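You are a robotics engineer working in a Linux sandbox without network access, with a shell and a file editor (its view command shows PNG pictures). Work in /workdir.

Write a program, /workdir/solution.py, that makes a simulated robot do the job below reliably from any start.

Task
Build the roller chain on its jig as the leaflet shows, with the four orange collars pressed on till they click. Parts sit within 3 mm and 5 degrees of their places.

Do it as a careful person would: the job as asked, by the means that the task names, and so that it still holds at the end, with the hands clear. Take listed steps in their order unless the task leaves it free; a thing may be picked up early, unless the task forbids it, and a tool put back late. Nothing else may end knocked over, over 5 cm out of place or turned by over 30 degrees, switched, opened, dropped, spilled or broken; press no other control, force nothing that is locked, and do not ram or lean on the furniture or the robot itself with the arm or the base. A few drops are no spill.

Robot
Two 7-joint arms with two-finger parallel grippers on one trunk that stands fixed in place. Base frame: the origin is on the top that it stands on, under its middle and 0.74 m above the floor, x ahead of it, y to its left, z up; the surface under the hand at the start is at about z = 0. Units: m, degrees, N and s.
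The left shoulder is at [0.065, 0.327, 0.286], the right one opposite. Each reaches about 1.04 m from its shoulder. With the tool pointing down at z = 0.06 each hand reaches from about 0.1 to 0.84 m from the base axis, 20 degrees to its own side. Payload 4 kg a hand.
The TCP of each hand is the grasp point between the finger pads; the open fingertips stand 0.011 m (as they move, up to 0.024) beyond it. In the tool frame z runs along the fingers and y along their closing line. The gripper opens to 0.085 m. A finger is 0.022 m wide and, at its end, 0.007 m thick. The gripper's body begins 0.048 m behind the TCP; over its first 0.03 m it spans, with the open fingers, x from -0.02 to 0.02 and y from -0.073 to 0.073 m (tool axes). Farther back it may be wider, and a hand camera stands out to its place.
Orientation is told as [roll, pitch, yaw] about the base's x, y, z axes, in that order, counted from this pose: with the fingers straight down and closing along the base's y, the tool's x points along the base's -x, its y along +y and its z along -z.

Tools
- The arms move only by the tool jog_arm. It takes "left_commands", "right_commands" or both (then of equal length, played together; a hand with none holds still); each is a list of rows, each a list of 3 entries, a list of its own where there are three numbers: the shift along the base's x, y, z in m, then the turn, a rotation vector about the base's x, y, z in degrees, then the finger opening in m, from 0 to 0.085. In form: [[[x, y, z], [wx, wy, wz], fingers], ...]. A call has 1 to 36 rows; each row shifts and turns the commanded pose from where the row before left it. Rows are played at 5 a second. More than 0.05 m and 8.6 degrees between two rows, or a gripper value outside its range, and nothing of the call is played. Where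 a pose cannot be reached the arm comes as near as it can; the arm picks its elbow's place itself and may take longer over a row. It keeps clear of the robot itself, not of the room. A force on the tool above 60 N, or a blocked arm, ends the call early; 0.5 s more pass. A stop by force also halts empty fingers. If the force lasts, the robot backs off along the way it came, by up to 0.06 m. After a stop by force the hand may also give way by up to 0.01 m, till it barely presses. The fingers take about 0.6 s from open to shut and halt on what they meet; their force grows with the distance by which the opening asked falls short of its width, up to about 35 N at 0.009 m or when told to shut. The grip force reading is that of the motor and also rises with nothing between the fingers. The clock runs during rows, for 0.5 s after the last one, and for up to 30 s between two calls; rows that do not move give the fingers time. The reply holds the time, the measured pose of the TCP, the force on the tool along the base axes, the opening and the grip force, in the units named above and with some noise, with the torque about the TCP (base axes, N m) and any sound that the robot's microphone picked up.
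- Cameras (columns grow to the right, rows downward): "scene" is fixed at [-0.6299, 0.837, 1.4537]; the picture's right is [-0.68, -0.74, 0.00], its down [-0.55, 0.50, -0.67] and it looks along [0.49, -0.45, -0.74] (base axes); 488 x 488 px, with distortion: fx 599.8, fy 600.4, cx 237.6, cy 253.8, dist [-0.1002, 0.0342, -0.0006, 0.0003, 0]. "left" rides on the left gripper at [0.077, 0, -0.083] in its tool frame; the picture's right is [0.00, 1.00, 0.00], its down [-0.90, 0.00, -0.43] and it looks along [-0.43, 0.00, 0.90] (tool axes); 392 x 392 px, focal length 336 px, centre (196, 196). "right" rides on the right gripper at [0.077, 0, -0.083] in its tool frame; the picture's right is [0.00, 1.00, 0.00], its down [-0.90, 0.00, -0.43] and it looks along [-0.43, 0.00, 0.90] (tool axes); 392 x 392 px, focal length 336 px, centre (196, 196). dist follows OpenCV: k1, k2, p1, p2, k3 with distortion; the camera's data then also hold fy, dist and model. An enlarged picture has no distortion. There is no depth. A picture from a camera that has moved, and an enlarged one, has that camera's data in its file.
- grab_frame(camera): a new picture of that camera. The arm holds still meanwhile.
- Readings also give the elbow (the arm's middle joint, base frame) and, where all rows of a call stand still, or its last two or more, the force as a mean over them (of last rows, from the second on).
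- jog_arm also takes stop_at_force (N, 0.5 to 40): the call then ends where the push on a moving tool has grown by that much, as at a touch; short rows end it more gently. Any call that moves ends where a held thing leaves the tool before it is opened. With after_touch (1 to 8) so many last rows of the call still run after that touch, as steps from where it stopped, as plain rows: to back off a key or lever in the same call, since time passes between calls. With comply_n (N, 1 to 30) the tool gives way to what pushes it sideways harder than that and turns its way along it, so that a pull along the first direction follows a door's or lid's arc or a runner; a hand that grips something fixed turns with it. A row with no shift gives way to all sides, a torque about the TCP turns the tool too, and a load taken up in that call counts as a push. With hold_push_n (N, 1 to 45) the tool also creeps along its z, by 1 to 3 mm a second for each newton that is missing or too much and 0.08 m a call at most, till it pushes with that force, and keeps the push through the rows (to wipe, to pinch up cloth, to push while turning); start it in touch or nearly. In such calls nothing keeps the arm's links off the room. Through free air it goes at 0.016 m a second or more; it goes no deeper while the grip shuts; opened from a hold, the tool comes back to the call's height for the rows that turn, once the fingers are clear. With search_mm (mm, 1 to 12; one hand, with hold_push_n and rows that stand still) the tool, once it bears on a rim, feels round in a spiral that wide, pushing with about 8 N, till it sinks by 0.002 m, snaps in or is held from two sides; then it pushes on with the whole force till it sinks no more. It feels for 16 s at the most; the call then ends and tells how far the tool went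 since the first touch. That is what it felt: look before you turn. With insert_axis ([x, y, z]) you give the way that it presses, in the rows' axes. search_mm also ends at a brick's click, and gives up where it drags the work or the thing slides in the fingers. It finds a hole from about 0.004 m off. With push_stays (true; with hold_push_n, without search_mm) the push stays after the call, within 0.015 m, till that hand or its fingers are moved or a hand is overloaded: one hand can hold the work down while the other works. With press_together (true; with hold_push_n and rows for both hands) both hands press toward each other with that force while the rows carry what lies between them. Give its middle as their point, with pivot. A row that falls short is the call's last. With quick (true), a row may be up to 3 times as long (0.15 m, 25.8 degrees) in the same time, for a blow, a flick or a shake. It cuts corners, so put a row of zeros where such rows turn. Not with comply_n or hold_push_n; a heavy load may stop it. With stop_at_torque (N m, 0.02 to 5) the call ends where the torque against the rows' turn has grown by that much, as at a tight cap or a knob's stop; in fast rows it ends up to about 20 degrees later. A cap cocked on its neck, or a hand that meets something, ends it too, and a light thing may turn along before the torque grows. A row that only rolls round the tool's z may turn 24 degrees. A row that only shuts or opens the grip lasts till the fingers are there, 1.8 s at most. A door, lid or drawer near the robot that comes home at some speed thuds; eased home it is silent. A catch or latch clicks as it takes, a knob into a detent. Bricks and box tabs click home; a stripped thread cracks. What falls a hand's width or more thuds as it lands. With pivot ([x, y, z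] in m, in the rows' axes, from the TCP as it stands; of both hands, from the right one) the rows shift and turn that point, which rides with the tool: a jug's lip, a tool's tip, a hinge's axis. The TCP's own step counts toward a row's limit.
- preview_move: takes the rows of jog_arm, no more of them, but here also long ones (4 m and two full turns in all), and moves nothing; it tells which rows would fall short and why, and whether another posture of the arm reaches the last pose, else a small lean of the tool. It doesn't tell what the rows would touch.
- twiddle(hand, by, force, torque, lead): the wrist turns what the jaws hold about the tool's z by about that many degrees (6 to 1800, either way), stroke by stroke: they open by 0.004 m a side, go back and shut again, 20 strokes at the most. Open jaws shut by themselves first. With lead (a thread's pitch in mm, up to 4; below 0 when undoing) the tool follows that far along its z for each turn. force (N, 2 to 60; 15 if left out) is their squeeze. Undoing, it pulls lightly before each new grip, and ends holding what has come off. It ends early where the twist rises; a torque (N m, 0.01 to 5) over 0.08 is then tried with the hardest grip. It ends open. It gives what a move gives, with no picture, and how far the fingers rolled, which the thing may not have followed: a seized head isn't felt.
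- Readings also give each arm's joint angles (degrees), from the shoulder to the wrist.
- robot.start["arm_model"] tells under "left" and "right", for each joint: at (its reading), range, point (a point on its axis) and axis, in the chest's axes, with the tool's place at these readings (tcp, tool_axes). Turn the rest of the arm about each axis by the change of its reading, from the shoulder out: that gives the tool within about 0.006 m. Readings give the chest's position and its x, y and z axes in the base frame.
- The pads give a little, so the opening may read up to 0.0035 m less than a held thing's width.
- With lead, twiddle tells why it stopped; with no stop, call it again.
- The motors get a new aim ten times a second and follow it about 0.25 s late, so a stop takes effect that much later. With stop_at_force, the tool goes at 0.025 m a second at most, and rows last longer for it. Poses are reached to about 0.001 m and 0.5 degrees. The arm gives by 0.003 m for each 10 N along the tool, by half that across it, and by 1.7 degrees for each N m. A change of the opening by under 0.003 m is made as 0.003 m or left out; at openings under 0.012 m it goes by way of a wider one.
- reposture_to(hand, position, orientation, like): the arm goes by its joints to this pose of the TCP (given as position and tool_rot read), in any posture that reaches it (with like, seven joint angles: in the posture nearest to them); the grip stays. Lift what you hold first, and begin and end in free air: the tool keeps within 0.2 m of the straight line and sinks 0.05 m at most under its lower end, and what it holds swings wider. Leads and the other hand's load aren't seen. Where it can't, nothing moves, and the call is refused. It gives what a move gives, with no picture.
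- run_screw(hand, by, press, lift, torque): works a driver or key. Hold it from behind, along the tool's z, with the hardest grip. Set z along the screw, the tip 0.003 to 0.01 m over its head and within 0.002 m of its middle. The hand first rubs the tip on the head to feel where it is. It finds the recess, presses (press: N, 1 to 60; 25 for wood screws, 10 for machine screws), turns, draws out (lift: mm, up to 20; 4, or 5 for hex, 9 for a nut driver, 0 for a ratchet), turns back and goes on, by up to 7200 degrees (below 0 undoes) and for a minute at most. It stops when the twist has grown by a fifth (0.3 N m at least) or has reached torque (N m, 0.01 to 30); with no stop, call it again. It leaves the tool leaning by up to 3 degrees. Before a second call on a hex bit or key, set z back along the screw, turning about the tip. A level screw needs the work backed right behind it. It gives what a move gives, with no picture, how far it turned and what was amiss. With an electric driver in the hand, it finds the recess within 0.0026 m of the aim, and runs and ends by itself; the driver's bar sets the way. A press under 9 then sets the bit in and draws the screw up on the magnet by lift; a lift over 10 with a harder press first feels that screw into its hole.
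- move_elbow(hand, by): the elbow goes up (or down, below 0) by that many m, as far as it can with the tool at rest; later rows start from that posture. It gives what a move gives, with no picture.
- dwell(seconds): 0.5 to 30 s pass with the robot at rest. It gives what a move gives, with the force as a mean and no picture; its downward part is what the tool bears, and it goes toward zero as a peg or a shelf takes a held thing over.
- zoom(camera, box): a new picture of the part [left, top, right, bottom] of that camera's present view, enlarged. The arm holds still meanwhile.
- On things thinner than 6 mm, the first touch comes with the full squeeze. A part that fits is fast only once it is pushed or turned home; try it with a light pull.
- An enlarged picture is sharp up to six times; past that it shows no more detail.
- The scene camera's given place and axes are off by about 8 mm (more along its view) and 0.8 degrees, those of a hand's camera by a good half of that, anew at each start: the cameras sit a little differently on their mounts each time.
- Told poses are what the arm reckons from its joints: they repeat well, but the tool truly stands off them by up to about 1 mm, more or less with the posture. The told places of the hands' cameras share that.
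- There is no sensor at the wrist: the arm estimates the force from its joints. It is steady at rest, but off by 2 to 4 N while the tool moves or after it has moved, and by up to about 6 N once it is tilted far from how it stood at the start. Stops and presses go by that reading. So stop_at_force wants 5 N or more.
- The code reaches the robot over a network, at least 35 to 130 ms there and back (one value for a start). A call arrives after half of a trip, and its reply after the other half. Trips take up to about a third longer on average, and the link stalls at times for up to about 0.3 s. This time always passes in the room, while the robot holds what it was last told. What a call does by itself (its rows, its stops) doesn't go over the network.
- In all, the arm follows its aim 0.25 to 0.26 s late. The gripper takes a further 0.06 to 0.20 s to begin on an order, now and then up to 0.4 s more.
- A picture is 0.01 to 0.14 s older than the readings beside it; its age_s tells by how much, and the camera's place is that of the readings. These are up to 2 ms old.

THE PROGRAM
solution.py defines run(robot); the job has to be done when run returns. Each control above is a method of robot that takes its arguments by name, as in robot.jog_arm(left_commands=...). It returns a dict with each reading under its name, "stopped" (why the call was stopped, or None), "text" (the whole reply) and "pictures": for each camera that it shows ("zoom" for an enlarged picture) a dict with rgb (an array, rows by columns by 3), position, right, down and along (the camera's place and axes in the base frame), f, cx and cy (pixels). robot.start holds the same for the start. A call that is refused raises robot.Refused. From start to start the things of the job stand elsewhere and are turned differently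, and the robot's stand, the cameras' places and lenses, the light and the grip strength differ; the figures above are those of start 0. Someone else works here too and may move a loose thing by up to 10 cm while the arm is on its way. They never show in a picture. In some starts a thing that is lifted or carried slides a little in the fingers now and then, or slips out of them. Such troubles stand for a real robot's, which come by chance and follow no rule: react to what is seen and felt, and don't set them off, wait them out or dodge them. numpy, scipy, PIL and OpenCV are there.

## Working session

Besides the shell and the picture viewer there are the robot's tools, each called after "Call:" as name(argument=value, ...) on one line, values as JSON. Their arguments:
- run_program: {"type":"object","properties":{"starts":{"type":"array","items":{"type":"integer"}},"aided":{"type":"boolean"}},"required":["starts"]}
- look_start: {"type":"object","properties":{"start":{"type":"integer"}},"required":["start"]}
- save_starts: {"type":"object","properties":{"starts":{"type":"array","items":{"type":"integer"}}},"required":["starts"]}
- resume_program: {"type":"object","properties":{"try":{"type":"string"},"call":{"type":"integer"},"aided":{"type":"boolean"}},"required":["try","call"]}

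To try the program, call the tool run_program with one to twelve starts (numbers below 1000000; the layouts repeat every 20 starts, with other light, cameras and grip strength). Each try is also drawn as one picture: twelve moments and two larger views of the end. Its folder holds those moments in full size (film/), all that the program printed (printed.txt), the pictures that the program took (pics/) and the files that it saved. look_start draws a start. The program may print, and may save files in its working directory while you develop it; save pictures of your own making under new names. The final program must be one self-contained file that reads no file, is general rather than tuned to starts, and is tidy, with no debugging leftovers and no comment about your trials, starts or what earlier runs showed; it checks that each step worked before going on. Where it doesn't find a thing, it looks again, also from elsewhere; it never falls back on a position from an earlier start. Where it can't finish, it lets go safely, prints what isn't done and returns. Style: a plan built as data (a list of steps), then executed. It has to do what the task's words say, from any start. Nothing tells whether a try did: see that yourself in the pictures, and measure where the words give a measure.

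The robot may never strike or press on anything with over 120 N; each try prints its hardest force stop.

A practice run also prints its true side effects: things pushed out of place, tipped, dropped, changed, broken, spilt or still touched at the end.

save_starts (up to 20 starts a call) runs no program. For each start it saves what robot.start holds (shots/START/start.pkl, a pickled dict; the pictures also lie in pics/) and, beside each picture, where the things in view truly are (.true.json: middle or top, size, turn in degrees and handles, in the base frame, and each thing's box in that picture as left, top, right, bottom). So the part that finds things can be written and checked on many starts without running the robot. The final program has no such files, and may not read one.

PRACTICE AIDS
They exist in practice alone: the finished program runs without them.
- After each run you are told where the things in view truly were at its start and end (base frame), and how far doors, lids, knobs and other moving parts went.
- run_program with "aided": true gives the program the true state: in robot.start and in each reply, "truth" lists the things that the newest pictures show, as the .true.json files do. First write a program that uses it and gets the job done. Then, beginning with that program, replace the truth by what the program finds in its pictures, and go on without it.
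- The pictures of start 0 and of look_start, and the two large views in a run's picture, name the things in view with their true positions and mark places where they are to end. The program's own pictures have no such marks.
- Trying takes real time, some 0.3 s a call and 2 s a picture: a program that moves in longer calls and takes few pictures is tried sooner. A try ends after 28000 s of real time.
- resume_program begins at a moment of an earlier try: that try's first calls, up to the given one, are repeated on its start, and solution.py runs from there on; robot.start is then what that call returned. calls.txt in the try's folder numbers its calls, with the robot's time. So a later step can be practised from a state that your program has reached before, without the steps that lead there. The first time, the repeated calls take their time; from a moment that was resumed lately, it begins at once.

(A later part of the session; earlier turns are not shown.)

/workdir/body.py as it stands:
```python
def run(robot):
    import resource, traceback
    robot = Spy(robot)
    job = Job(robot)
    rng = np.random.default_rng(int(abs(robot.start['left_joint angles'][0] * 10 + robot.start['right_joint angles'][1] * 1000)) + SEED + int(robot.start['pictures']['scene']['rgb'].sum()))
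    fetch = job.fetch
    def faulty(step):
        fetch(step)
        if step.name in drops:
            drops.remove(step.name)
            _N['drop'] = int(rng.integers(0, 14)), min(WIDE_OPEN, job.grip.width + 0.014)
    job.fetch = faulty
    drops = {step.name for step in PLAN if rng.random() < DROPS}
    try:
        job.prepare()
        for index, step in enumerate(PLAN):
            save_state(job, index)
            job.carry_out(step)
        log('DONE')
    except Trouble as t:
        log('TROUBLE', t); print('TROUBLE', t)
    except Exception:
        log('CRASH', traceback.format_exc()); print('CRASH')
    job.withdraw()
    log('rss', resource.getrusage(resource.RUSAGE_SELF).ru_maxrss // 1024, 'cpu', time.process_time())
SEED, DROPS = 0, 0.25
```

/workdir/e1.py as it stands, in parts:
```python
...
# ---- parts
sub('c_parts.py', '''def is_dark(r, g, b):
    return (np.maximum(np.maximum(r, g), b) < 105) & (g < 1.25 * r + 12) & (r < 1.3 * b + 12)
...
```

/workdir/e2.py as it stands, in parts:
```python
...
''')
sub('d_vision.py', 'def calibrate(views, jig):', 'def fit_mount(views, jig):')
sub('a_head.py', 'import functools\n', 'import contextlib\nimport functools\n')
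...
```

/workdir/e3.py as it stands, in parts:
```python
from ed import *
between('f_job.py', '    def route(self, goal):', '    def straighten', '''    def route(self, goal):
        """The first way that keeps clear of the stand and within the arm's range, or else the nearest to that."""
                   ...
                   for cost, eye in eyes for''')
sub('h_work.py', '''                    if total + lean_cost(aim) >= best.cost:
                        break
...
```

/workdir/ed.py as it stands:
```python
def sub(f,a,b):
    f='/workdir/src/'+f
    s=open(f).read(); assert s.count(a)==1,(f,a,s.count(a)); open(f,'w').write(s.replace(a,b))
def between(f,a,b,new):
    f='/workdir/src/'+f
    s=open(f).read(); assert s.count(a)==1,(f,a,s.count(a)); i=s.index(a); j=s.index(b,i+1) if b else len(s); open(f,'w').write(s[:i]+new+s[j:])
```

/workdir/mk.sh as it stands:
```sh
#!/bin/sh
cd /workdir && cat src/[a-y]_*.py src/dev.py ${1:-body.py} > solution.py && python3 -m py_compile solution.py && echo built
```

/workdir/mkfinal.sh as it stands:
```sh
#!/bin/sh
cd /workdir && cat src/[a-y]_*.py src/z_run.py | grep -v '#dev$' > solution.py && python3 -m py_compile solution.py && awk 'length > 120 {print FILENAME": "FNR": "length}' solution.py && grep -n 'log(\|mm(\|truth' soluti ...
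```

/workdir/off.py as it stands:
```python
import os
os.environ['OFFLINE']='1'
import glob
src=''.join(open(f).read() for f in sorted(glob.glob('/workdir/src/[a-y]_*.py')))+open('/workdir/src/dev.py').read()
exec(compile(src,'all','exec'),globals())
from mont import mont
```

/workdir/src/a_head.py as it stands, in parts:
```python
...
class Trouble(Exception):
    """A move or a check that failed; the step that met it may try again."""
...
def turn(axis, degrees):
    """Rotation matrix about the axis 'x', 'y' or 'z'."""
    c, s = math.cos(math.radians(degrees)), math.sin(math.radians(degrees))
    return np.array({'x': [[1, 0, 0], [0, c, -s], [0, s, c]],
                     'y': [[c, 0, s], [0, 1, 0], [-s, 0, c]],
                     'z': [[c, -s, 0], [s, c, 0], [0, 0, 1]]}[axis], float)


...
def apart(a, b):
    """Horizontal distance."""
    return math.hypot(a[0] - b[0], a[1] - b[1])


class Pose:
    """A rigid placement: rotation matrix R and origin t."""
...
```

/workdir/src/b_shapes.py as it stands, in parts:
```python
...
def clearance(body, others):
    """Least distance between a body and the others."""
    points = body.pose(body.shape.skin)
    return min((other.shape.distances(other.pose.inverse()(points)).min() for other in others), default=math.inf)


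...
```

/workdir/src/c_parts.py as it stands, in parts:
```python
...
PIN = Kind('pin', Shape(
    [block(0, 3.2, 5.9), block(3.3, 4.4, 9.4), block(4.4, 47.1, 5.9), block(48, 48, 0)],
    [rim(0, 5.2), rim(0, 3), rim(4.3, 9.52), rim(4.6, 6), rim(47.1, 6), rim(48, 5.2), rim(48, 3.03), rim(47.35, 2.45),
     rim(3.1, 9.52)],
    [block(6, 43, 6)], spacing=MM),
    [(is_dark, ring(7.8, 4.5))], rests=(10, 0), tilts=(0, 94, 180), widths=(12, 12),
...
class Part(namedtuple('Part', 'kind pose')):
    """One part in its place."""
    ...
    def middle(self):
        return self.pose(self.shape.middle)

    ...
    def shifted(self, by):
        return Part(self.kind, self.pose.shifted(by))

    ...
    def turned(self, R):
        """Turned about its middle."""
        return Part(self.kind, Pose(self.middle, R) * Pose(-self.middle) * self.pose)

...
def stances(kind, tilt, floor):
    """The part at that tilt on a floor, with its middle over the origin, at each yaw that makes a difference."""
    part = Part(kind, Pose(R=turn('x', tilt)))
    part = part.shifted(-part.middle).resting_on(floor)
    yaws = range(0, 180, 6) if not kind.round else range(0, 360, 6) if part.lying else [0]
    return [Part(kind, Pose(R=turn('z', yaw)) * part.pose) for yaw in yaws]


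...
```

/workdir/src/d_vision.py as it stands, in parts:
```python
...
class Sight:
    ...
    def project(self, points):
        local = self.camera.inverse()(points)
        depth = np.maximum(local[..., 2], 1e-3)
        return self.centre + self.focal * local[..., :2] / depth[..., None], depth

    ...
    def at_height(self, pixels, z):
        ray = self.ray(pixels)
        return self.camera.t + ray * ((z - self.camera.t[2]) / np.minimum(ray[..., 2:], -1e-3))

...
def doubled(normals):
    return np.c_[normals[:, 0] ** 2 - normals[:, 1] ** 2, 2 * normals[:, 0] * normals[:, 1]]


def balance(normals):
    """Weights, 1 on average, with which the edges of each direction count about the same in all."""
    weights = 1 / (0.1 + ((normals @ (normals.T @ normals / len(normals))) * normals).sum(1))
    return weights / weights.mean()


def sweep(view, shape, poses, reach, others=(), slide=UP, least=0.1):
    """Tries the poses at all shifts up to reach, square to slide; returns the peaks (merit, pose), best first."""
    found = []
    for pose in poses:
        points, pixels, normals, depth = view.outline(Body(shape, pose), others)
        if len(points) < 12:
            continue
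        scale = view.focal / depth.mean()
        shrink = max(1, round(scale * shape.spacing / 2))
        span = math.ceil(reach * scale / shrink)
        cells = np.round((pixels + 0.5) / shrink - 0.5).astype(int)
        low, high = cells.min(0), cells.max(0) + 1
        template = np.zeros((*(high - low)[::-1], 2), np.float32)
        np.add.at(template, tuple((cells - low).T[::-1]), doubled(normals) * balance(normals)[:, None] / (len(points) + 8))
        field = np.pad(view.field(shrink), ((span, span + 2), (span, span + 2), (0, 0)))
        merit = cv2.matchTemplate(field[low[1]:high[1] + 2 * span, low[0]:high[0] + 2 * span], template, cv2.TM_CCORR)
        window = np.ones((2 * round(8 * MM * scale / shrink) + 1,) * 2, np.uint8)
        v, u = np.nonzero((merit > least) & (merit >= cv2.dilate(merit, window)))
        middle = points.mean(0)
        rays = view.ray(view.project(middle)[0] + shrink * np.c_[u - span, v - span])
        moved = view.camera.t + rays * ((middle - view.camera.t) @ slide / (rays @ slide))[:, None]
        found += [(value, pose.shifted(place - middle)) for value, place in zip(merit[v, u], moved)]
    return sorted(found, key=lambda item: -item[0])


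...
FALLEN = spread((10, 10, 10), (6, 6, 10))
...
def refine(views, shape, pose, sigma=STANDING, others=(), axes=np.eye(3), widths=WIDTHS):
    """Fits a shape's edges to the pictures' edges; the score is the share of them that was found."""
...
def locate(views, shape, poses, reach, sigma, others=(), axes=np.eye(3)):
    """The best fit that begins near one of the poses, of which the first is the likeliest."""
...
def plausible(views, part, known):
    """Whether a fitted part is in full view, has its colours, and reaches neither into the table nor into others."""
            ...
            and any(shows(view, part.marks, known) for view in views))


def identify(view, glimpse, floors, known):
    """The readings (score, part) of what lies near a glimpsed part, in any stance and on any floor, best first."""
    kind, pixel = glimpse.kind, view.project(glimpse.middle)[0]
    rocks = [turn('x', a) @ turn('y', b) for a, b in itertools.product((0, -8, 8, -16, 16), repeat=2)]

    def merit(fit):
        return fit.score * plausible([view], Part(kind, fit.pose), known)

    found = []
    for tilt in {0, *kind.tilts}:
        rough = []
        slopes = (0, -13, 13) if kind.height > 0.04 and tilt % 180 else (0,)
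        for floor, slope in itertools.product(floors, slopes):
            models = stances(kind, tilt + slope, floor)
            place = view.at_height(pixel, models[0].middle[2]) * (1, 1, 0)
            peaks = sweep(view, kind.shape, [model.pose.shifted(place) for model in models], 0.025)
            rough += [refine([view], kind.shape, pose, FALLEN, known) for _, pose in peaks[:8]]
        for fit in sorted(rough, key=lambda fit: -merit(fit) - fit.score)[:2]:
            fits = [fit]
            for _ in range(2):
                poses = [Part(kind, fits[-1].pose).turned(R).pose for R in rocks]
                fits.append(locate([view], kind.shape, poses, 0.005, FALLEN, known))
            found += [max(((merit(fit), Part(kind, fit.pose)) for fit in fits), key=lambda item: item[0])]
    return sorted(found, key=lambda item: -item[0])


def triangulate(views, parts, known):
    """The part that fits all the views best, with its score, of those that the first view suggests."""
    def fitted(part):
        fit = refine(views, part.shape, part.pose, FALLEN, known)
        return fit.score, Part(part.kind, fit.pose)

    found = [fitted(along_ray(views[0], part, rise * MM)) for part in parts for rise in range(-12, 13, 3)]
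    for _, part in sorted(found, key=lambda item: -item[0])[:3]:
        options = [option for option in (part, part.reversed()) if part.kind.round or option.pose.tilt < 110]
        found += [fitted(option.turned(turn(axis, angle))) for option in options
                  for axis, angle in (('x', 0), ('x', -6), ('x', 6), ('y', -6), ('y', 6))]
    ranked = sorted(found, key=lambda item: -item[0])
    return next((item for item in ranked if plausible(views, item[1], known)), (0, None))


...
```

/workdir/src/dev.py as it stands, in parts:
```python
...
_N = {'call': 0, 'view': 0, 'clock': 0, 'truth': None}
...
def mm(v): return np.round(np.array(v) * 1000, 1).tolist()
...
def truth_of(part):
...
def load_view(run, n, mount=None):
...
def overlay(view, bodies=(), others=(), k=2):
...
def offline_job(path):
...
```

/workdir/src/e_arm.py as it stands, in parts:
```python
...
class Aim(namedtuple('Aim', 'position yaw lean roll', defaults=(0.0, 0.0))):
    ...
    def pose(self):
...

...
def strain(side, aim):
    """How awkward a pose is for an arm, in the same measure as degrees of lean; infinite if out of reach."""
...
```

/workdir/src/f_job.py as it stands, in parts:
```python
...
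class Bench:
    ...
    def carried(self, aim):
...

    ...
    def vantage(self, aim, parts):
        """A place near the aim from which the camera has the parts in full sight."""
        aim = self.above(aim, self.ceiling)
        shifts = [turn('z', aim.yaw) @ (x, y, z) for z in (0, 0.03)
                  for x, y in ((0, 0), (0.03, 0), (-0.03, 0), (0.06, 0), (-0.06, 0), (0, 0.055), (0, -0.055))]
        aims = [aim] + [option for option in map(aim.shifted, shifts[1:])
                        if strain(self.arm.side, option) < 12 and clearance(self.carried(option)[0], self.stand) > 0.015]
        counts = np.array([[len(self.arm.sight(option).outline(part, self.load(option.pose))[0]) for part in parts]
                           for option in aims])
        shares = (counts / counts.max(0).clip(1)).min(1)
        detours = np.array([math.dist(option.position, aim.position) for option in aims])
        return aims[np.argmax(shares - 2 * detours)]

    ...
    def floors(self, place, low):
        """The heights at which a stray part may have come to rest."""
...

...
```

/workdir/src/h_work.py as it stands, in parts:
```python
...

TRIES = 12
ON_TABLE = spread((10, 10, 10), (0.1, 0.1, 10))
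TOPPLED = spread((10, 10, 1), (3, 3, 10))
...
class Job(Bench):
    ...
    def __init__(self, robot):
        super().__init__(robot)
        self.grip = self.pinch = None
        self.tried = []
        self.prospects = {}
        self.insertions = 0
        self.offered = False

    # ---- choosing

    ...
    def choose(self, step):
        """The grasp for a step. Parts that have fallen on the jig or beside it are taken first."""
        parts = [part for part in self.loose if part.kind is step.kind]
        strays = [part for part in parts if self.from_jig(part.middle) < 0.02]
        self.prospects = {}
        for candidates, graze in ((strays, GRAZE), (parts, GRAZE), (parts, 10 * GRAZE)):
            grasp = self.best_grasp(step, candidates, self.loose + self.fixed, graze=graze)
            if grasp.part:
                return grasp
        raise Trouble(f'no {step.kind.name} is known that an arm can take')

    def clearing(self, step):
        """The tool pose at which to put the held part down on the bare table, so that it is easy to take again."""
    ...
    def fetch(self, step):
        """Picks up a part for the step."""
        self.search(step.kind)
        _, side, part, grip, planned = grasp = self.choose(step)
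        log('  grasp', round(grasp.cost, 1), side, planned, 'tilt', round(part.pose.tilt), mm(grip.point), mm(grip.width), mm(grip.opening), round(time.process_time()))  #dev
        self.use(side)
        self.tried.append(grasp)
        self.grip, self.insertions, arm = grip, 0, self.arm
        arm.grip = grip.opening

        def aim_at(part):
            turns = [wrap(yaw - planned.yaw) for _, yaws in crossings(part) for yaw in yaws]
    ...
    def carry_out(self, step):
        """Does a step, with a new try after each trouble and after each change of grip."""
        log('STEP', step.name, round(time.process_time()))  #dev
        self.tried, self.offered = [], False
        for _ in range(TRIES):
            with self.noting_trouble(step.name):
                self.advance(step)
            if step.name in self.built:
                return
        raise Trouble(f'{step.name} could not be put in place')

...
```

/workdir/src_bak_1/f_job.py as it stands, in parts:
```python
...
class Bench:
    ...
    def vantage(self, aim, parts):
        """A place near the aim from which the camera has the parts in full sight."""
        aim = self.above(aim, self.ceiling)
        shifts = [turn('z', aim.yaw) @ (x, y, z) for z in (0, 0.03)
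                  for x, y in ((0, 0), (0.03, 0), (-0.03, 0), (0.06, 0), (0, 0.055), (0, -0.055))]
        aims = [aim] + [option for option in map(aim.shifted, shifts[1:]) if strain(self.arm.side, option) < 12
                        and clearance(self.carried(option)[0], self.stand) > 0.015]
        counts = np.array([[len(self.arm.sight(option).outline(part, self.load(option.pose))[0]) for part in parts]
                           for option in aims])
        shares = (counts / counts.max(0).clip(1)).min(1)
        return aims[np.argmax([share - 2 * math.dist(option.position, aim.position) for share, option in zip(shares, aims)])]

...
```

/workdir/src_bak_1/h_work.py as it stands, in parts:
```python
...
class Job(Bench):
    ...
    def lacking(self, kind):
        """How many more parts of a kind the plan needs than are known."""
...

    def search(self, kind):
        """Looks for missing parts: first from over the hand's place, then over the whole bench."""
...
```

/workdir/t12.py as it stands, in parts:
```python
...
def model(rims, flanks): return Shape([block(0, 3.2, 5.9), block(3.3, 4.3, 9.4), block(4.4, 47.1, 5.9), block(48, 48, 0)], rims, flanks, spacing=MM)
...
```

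```bash
cd /workdir; kill 6958 6959 2>/dev/null; ls runs/021_start33 | head -20; grep -n "identify\|triangulate\|search" runs/021_start33/log.txt | cut -c1-220 | head -60; nproc; free -m
```

```text
calls.txt
film
film.png
log.txt
pics
printed.txt
solution.py
st.pkl
v000.pkl
v001.pkl
v002.pkl
v003.pkl
v004.pkl
v005.pkl
v006.pkl
v007.pkl
v008.pkl
v009.pkl
v010.pkl
v011.pkl
8:[c9    v1    599.8]    identify [367.9, 468.1, 18.0] [(np.float64(0.0), 1, [342.1, 474.8, 30.1]), (np.float64(0.0), 0, [343.1, 474.3, 41.1]), (np.float64(0.0), 178, [371.4, 475.7, 46.4])]
10:[c14   v5    613.5]   search pin [([337.4, 413.2, 22.8], 95)] 55
12:[c16   v6    645.8]    identify [337.4, 413.2, 22.8] [(np.float64(0.44), 86, [338.3, 414.2, 19.5]), (np.float64(0.42), 87, [338.4, 413.5, 25.0]), (np.float64(0.36), 7, [333.6, 426.7, 34.9])]
14:[c18   v7    657.9]    triangulate 0.39 [338.3, 413.8, 21.9] 94 foot 14.1 err[0.3, -2.2, -8.1] tilt 52
17:[c25   v11   671.6]   search pin [([341.6, 413.7, 9.7], 95)] 104
19:[c27   v12   704.3]    identify [341.6, 413.7, 9.7] [(np.float64(0.39), 95, [340.9, 412.3, 18.6]), (np.float64(0.38), 109, [337.9, 414.8, 22.6]), (np.float64(0.37), 8, [333.9, 426.9, 32.8])]
21:[c32   v16   720.0]   search pin [([337.7, 407.4, 9.2], 92), ([506.7, 649.2, 15.0], 86), ([304.6, 843.2, 39.7], 8), ([476.7, 851.7, 24.0], 13)] 163
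23:[c34   v17   752.8]    identify [337.7, 407.4, 9.2] [(np.float64(0.39), 80, [338.5, 414.2, 21.0]), (np.float64(0.37), 81, [341.0, 414.0, 26.9]), (np.float64(0.3), 176, [335.4, 424.8, 18.6])]
25:[c36   v18   766.3]    identify [506.7, 649.2, 15.0] [(np.float64(0.0), 2, [482.1, 624.4, 43.9]), (np.float64(0.0), 2, [485.5, 624.4, 38.3]), (np.float64(0.0), 180, [485.5, 624.3, 34.1])]
27:[c38   v19   780.4]    identify [304.6, 843.2, 39.7] []
29:[c43   v23   786.3]   search pin [([560.0, 299.3, 23.8], 99), ([337.4, 413.0, 25.6], 99), ([606.6, 648.9, 6.3], 97)] 230
31:[c45   v24   819.3]    identify [560.0, 299.3, 23.8] [(np.float64(0.45), 95, [563.8, 288.4, 26.1]), (np.float64(0.44), 96, [562.0, 288.8, 5.5]), (np.float64(0.0), 0, [577.5, 285.2, 23.2])]
36:[c49   v25   843.1]    triangulate 0.35 [561.9, 288.9, 3.8] 95 foot -4.2 err[223.9, -127.1, -26.2] tilt 52
38:[c51   v26   848.6]    identify [337.4, 413.0, 25.6] [(np.float64(0.44), 86, [338.2, 413.6, 23.3]), (np.float64(0.42), 84, [338.1, 414.0, 19.4]), (np.float64(0.4), 6, [333.5, 427.6, 33.2])]
40:[c53   v27   861.4]    triangulate 0.38 [338.2, 413.8, 20.6] 92 foot 12.1 err[0.2, -2.2, -9.4] tilt 52
42:[c55   v28   868.1]    identify [606.6, 648.9, 6.3] [(np.float64(0.38), 103, [629.6, 639.0, 7.5]), (np.float64(0.34), 103, [619.2, 641.3, 34.4]), (np.float64(0.19), 178, [631.4, 641.4, 31.4])]
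44:[c60   v32   882.2]   search pin [([282.0, 175.7, 29.9], 90), ([537.7, 279.2, 24.4], 94), ([332.4, 424.2, 11.8], 177), ([293.3, 151.3, 7.4], 102)] 314
54:[c69   v33   943.7]    identify [282.0, 175.7, 29.9] [(np.float64(0.43), 95, [279.6, 172.5, 28.0]), (np.float64(0.43), 95, [280.4, 172.7, 19.3]), (np.float64(0.15), 1, [255.7, 171.7, 56.1])]
57:[c73   v34   975.0]    triangulate 0.31 [280.4, 172.6, 19.2] 95 foot 11.6 err[10.4, 127.6, -22.8] tilt 0
59:[c75   v35   980.7]    identify [537.7, 279.2, 24.4] [(np.float64(0.45), 84, [541.0, 266.3, 21.2]), (np.float64(0.41), 86, [542.9, 266.8, 12.6]), (np.float64(0.22), 176, [551.2, 260.8, 34.5])]
61:[c77   v36   993.1]    triangulate 0.34 [541.0, 266.3, 21.3] 85 foot 10.4 err[203.0, -149.7, -8.7] tilt 52
63:[c79   v37   999.5]    identify [332.4, 424.2, 11.8] [(np.float64(0.42), 86, [338.4, 414.1, 23.0]), (np.float64(0.42), 86, [338.3, 413.7, 27.8]), (np.float64(0.35), 7, [333.9, 426.9, 31.6])]
65:[c81   v38  1013.6]    triangulate 0.36 [338.5, 414.5, 17.7] 86 foot 7.0 err[0.5, -1.5, -12.3] tilt 52
67:[c86   v42  1020.2]   search pin [([272.1, 957.2, 10.7], 95), ([252.8, 947.9, 26.4], 92)] 407
69:[c88   v43  1053.2]    identify [272.1, 957.2, 10.7] []
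71:[c90   v44  1057.5]    identify [252.8, 947.9, 26.4] []
73:[c95   v48  1064.8]   search pin [([516.5, 132.0, 27.5], 95)] 450
75:[c97   v49  1097.4]    identify [516.5, 132.0, 27.5] [(np.float64(0.45), 82, [533.8, 138.2, 11.0]), (np.float64(0.43), 83, [528.2, 135.6, 30.4]), (np.float64(0.3), 1, [520.7, 106.8, 33.3])]
79:[c105  v53  1120.2]   search pin [([269.5, -3.0, 8.5], 178), ([269.4, -52.6, 8.3], 178), ([281.6, 149.0, 2.3], 95), ([17.0, 21.8, 49.7], 3)] 510
82:[c109  v54  1156.2]    identify [269.5, -3.0, 8.5] [(np.float64(0.43), 98, [267.0, -4.1, 75.2]), (np.float64(0.38), 98, [263.9, 8.4, 53.3]), (np.float64(0.0), 0, [270.2, -5.2, 43.1])]
85:[c113  v55  1184.6]    triangulate 0.26 [267.0, -4.0, 75.2] 98 foot 66.1 err[-3.0, 1.0, 33.2] tilt 0
88:[c115  v56  1193.6]    identify [269.4, -52.6, 8.3] [(np.float64(0.4), 179, [270.8, -55.2, 19.5]), (np.float64(0.4), 98, [260.4, -55.9, 26.4]), (np.float64(0.37), 98, [259.0, -56.6, 16.9])]
90:[c117  v57  1216.8]    identify [281.6, 149.0, 2.3] [(np.float64(0.43), 81, [291.3, 150.5, 45.9]), (np.float64(0.42), 96, [280.6, 144.4, 16.2]), (np.float64(0.0), 2, [272.5, 145.2, 88.0])]
92:[c119  v58  1240.1]    triangulate 0.35 [280.6, 144.3, 15.7] 95 foot 7.9 err[10.6, 99.3, -26.3] tilt 0
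94:[c124  v62  1246.4]   search pin [([474.0, -98.6, 21.5], 96), ([373.6, -180.7, 14.9], 88)] 628
96:[c126  v63  1281.3]    identify [474.0, -98.6, 21.5] [(np.float64(0.54), 87, [460.2, -79.3, 14.1]), (np.float64(0.44), 87, [473.4, -83.5, 21.5]), (np.float64(0.29), 1, [472.7, -85.5, 20.2])]
98:[c128  v64  1294.8]    triangulate 0.46 [460.0, -79.4, 10.8] 87 foot 0.5 err[190.0, -24.4, -31.2] tilt 0
100:[c130  v65  1300.4]    identify [373.6, -180.7, 14.9] [(np.float64(0.0), 2, [367.5, -192.1, 28.2]), (np.float64(0.0), 2, [367.5, -192.0, 36.4]), (np.float64(0.0), 177, [371.0, -188.5, 29.1])]
102:[c135  v69  1315.6]   search pin [([272.2, -55.0, 9.6], 177), ([272.7, -5.9, 9.6], 178), ([461.6, -77.9, 20.9], 93), ([375.8, -184.9, 45.4], 1)] 692
104:[c137  v70  1348.5]    identify [272.2, -55.0, 9.6] [(np.float64(0.29), 107, [269.7, -71.2, 39.7]), (np.float64(0.25), 84, [271.4, -69.0, 30.1]), (np.float64(0.0), 0, [269.9, -55.4, 42.9])]
106:[c139  v71  1366.4]    identify [272.7, -5.9, 9.6] [(np.float64(0.37), 99, [266.7, -4.8, 68.3]), (np.float64(0.36), 179, [270.7, -5.5, 19.5]), (np.float64(0.33), 99, [264.5, -17.0, 54.3])]
110:[c143  v72  1392.2]    identify [461.6, -77.9, 20.9] [(np.float64(0.5), 82, [461.6, -78.4, 30.8]), (np.float64(0.5), 82, [461.7, -78.0, 32.0]), (np.float64(0.32), 2, [476.3, -66.7, 41.8])]
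112:[c145  v73  1404.0]    triangulate 0.41 [461.8, -77.9, 30.0] 82 foot 18.2 err[191.8, -22.9, -12.0] tilt 0
115:[c152  v77  1416.2]   search pin [([269.1, -7.6, 9.3], 178), ([268.6, 44.0, 7.3], 177), ([268.3, -57.8, 12.9], 179), ([281.4, -101.8, 5.4], 96)] 777
117:[c154  v78  1449.0]    identify [269.1, -7.6, 9.3] [(np.float64(0.37), 98, [265.9, -4.4, 68.2]), (np.float64(0.36), 98, [265.8, 6.9, 67.9]), (np.float64(0.27), 172, [275.0, -5.5, 63.0])]
119:[c156  v79  1467.3]    identify [268.6, 44.0, 7.3] [(np.float64(0.39), 98, [265.7, 45.7, 66.3]), (np.float64(0.39), 98, [264.0, 32.9, 53.8]), (np.float64(0.23), 177, [271.7, 43.4, 65.9])]
121:[c158  v80  1484.0]    identify [268.3, -57.8, 12.9] [(np.float64(0.36), 97, [258.1, -90.1, 10.8]), (np.float64(0.33), 98, [258.9, -88.7, 16.8]), (np.float64(0.0), 0, [270.1, -55.4, 43.2])]
123:[c163  v84  1503.9]   search pin [([463.8, -114.6, 21.3], 96), ([356.5, -341.2, 39.4], 1), ([346.9, -249.9, 28.0], 1), ([270.2, -59.9, 11.8], 179)] 867
125:[c165  v85  1539.9]    identify [463.8, -114.6, 21.3] [(np.float64(0.46), 90, [457.5, -91.7, 7.7]), (np.float64(0.45), 84, [458.6, -88.0, 10.4]), (np.float64(0.29), 3, [473.1, -87.0, 24.7])]
127:[c167  v86  1551.2]    triangulate 0.4 [458.4, -87.5, 6.0] 90 foot -3.4 err[188.4, -32.5, -36.0] tilt 0
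129:[c169  v87  1557.0]    identify [356.5, -341.2, 39.4] [(np.float64(0.0), 1, [360.3, -343.7, 22.5]), (np.float64(0.0), 1, [360.8, -342.8, 24.8]), (np.float64(0.0), 175, [361.2, -338.9, 30.8])]
131:[c171  v88  1566.9]    identify [346.9, -249.9, 28.0] [(np.float64(0.24), 103, [321.5, -252.5, 28.8]), (np.float64(0.22), 95, [318.2, -237.7, 8.9]), (np.float64(0.15), 178, [356.5, -226.4, 23.0])]
133:[c176  v92  1578.4]   search pin [([381.6, -392.9, 38.1], 1), ([485.4, -292.0, 48.7], 179), ([360.1, -253.9, 48.2], 0), ([368.5, -348.1, 41.8], 2)] 923
135:[c178  v93  1607.2]    identify [381.6, -392.9, 38.1] [(np.float64(0.18), 179, [368.7, -378.9, 35.5]), (np.float64(0.0), 8, [373.5, -393.6, 28.2]), (np.float64(0.0), 7, [373.9, -392.9, 34.5])]
137:[c180  v94  1618.6]    identify [485.4, -292.0, 48.7] [(np.float64(0.0), 4, [486.6, -277.6, 36.7]), (np.float64(0.0), 6, [486.1, -278.0, 31.0]), (np.float64(0.0), 177, [483.5, -281.7, 22.7])]
139:[c182  v95  1628.9]    identify [360.1, -253.9, 48.2] [(np.float64(0.3), 164, [355.5, -235.4, 37.0]), (np.float64(0.0), 7, [348.0, -240.8, 26.7]), (np.float64(0.0), 4, [348.4, -239.0, 44.7])]
141:[c187  v99  1641.0]   search pin [([268.8, -603.8, 38.6], 177), ([393.3, -699.6, 5.4], 97), ([340.8, -505.1, 38.3], 174), ([405.9, -720.2, -6.9], 100)] 987
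143:[c189  v100 1673.7]    identify [268.8, -603.8, 38.6] [(np.float64(0.72), 176, [269.7, -619.4, 27.2]), (np.float64(0.72), 176, [269.7, -619.3, 27.2]), (np.float64(0.64), 3, [269.3, -617.2, 67.9])]
145:[c191  v101 1687.1]    triangulate 0.4 [269.8, -619.7, 28.2] 175 foot 4.7 err[-0.2, -564.7, -13.8] tilt 0
148:[c195  v102 1696.0]    identify [393.3, -699.6, 5.4] [(np.float64(0.53), 1, [389.4, -689.3, 23.6]), (np.float64(0.49), 1, [389.4, -689.1, 23.5]), (np.float64(0.27), 94, [391.7, -690.7, 13.2])]
2
               total        used        free      shared  buff/cache   available
Mem:            3984         358        3613          13         247        3626
Swap:              0           0           0
```

```bash
cd /workdir; cp -r src src_bak_3; python3 - <<'EOF'
from ed import *
between('d_vision.py', 'def identify(', 'def triangulate(', '''def identify(view, glimpse, floors, known):
    """The readings (score, part) of what lies near a glimpsed part, in any stance and on any floor, best first."""
    kind, pixel = glimpse.kind, view.project(glimpse.middle)[0]
    rocks = [turn('x', a) @ turn('y', b) for a, b in itertools.product((0, -8, 8, -16, 16), repeat=2)]

    def merit(fit):
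        return fit.score * plausible([view], Part(kind, fit.pose), known)

    def readings(tilts):
        rough = []
        for floor, tilt in itertools.product(floors, tilts):
            models = stances(kind, tilt, floor)
            place = view.at_height(pixel, models[0].middle[2]) * (1, 1, 0)
            peaks = sweep(view, kind.shape, [model.pose.shifted(place) for model in models], 0.025)
            rough += [refine([view], kind.shape, pose, FALLEN, known) for _, pose in peaks[:8]]
        for fit in sorted(rough, key=lambda fit: -merit(fit) - fit.score)[:2]:
            fits = [fit]
            for _ in range(2):
                poses = [Part(kind, fits[-1].pose).turned(R).pose for R in rocks]
                fits.append(locate([view], kind.shape, poses, 0.005, FALLEN, known))
            yield max(((merit(fit), Part(kind, fit.pose)) for fit in fits), key=lambda item: item[0])

    found, tall = [], kind.height > 0.04
    for tilt in {0, *kind.tilts}:
        found += readings((tilt, tilt - 13, tilt + 13) if tall and tilt % 180 else (tilt,))
    if tall and all(score < 0.6 for score, _ in found):
        found += [*readings(range(25, 75, 11)), *readings(range(115, 165, 11))]
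    return sorted(found, key=lambda item: -item[0])


''')
sub('c_parts.py', "range(0, 360, 6) if part.lying else [0]", "range(0, 360, 6) if tilt % 180 else [0]")
sub('d_vision.py', """        np.add.at(template, tuple((cells - low).T[::-1]), doubled(normals) * balance(normals)[:, None] / (len(points) + 8))
""", """        votes = doubled(normals) * balance(normals)[:, None] / (len(points) + 8)
        np.add.at(template, tuple((cells - low).T[::-1]), votes)
""")
sub('f_job.py', """        aims = [aim] + [option for option in map(aim.shifted, shifts[1:])
                        if strain(self.arm.side, option) < 12 and clearance(self.carried(option)[0], self.stand) > 0.015]
""", """        aims = [aim] + [option for option in map(aim.shifted, shifts[1:]) if strain(self.arm.side, option) < 12
                        and clearance(self.carried(option)[0], self.stand) > 0.015]
""")
EOF
cat > t25.py <<'EOF'
from off import *
run='runs/021_start33'
job, idx = offline_job(run+'/st.pkl')
print([(p.kind.name, mm(p.middle)) for p in job.loose if p.kind is PIN])
job.loose=[p for p in job.loose if not (p.kind is PIN and apart(p.middle,(0.338,0.415))<0.08)]
ims=[]
for a,b in ((5,6),(25,26),(36,37),(23,24),(62,63)):
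    va,vb=load_view(run,a),load_view(run,b)
    g=Part(PIN,Pose(va.at_height([195.5,195.5],0.02)))
    g=g.shifted(g.pose.t-g.middle)
    t=time.time()
    r=identify(va,g,job.floors(g.middle,(0,9,18)),job.known)
    print(a,[(round(float(s),2),round(p.pose.tilt),mm(p.middle)) for s,p in r[:3]],round(time.time()-t,1))
    parts=[p for s,p in r[:3] if s>0.4]
    if parts:
        s,p=triangulate([va,vb],parts,job.known)
        _N['truth']=va.truth
        if p: print('  tri',round(s,2),round(p.pose.tilt),mm(p.middle),truth_of(p)); ims+=[overlay(va,[p],k=1),overlay(vb,[p],k=1)]
from PIL import Image
Image.fromarray(np.vstack([np.hstack(ims[0::2]),np.hstack(ims[1::2])])).save('tmp/a.png')
EOF
python3 t25.py
```

```text
[('pin', [326.5, 398.7, 18.0])]
5 [(0.75, 53, [337.6, 415.7, 27.1]), (0.75, 53, [337.6, 415.6, 27.4]), (0.44, 123, [338.6, 412.3, 28.4])] 30.3Traceback (most recent call last):
  File "/workdir/t25.py", line 17, in <module>
    _N['truth']=va.truth
    ^^
NameError: name '_N' is not defined
```

```bash
cd /workdir; sed -i 's/^from off import \*/from off import *\nimport off/; s/_N\[/off._N[/' t25.py; python3 t25.py
```

```text
[('pin', [326.5, 398.7, 18.0])]
5 [(0.75, 53, [337.6, 415.7, 27.1]), (0.75, 53, [337.6, 415.6, 27.4]), (0.44, 123, [338.6, 412.3, 28.4])] 28.8
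  tri 0.76 52 [337.6, 415.7, 29.7] err[-0.4, -0.3, -0.3] tilt 52
25 [(0.74, 53, [337.4, 415.5, 26.9]), (0.74, 53, [337.4, 415.5, 27.3]), (0.45, 123, [338.5, 412.1, 27.8])] 28.7
  tri 0.76 52 [337.4, 415.5, 29.4] err[-0.6, -0.5, -0.6] tilt 52
36 [(0.77, 53, [337.6, 415.8, 28.0]), (0.77, 53, [337.6, 415.8, 28.0]), (0.47, 126, [337.5, 416.2, 29.4])] 32.1
  tri 0.81 52 [337.6, 415.9, 28.7] err[-0.4, -0.1, -1.3] tilt 52
23 [(0.45, 95, [562.7, 288.6, 13.5]), (0.45, 95, [563.8, 288.4, 26.0]), (0.36, 96, [557.8, 289.7, 8.0])] 28.7
  tri 0.33 95 [562.1, 288.8, 6.5] err[224.1, -127.2, -23.5] tilt 52
62 [(0.55, 87, [460.1, -79.3, 13.6]), (0.54, 87, [460.2, -79.3, 14.3]), (0.54, 91, [459.9, -79.4, 10.2])] 28.8
  tri 0.46 87 [460.0, -79.4, 10.9] err[190.0, -24.4, -31.1] tilt 0
```

```bash
cd /workdir; python3 - <<'EOF'
from ed import *
sub('h_work.py', """            if grasp.part:
                return grasp
        raise Trouble(f'no {step.kind.name} is known that an arm can take')
""", """            if grasp.part:
                return grasp
        self.loose, self.tried = [part for part in self.loose if part.kind is not step.kind], []
        raise Trouble(f'no {step.kind.name} is known that an arm can take')
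""")
sub('h_work.py', '''"""The grasp for a step. Parts that have fallen on the jig or beside it are taken first."""''',
 '''"""The grasp for a step, first of parts that have fallen by the jig. If there is none, all are sought anew."""''')
sub('h_work.py', """        self.search(step.kind)
        _, side""", """        if self.lacking(step.kind) > 0 and self.searches < SEARCHES:
            self.search(step.kind)
            self.searches += self.lacking(step.kind) > 0
        _, side""")
sub('h_work.py', "TRIES = 12\n", "TRIES, SEARCHES = 12, 2  # for each step: the tries, and the searches of the whole bench that may be in vain\n")
sub('h_work.py', "        self.insertions = 0\n        self.offered = False\n\n", "        self.insertions = self.searches = 0\n        self.offered = False\n\n")
sub('h_work.py', "self.tried, self.offered = [], False", "self.tried, self.offered, self.searches = [], False, 0")
EOF
sed -i 's/^SEED, DROPS = .*/SEED, DROPS = 0, 0/' body.py; ./mkfinal.sh; ./mk.sh
```

```text
1907 solution.py
built final
built
```

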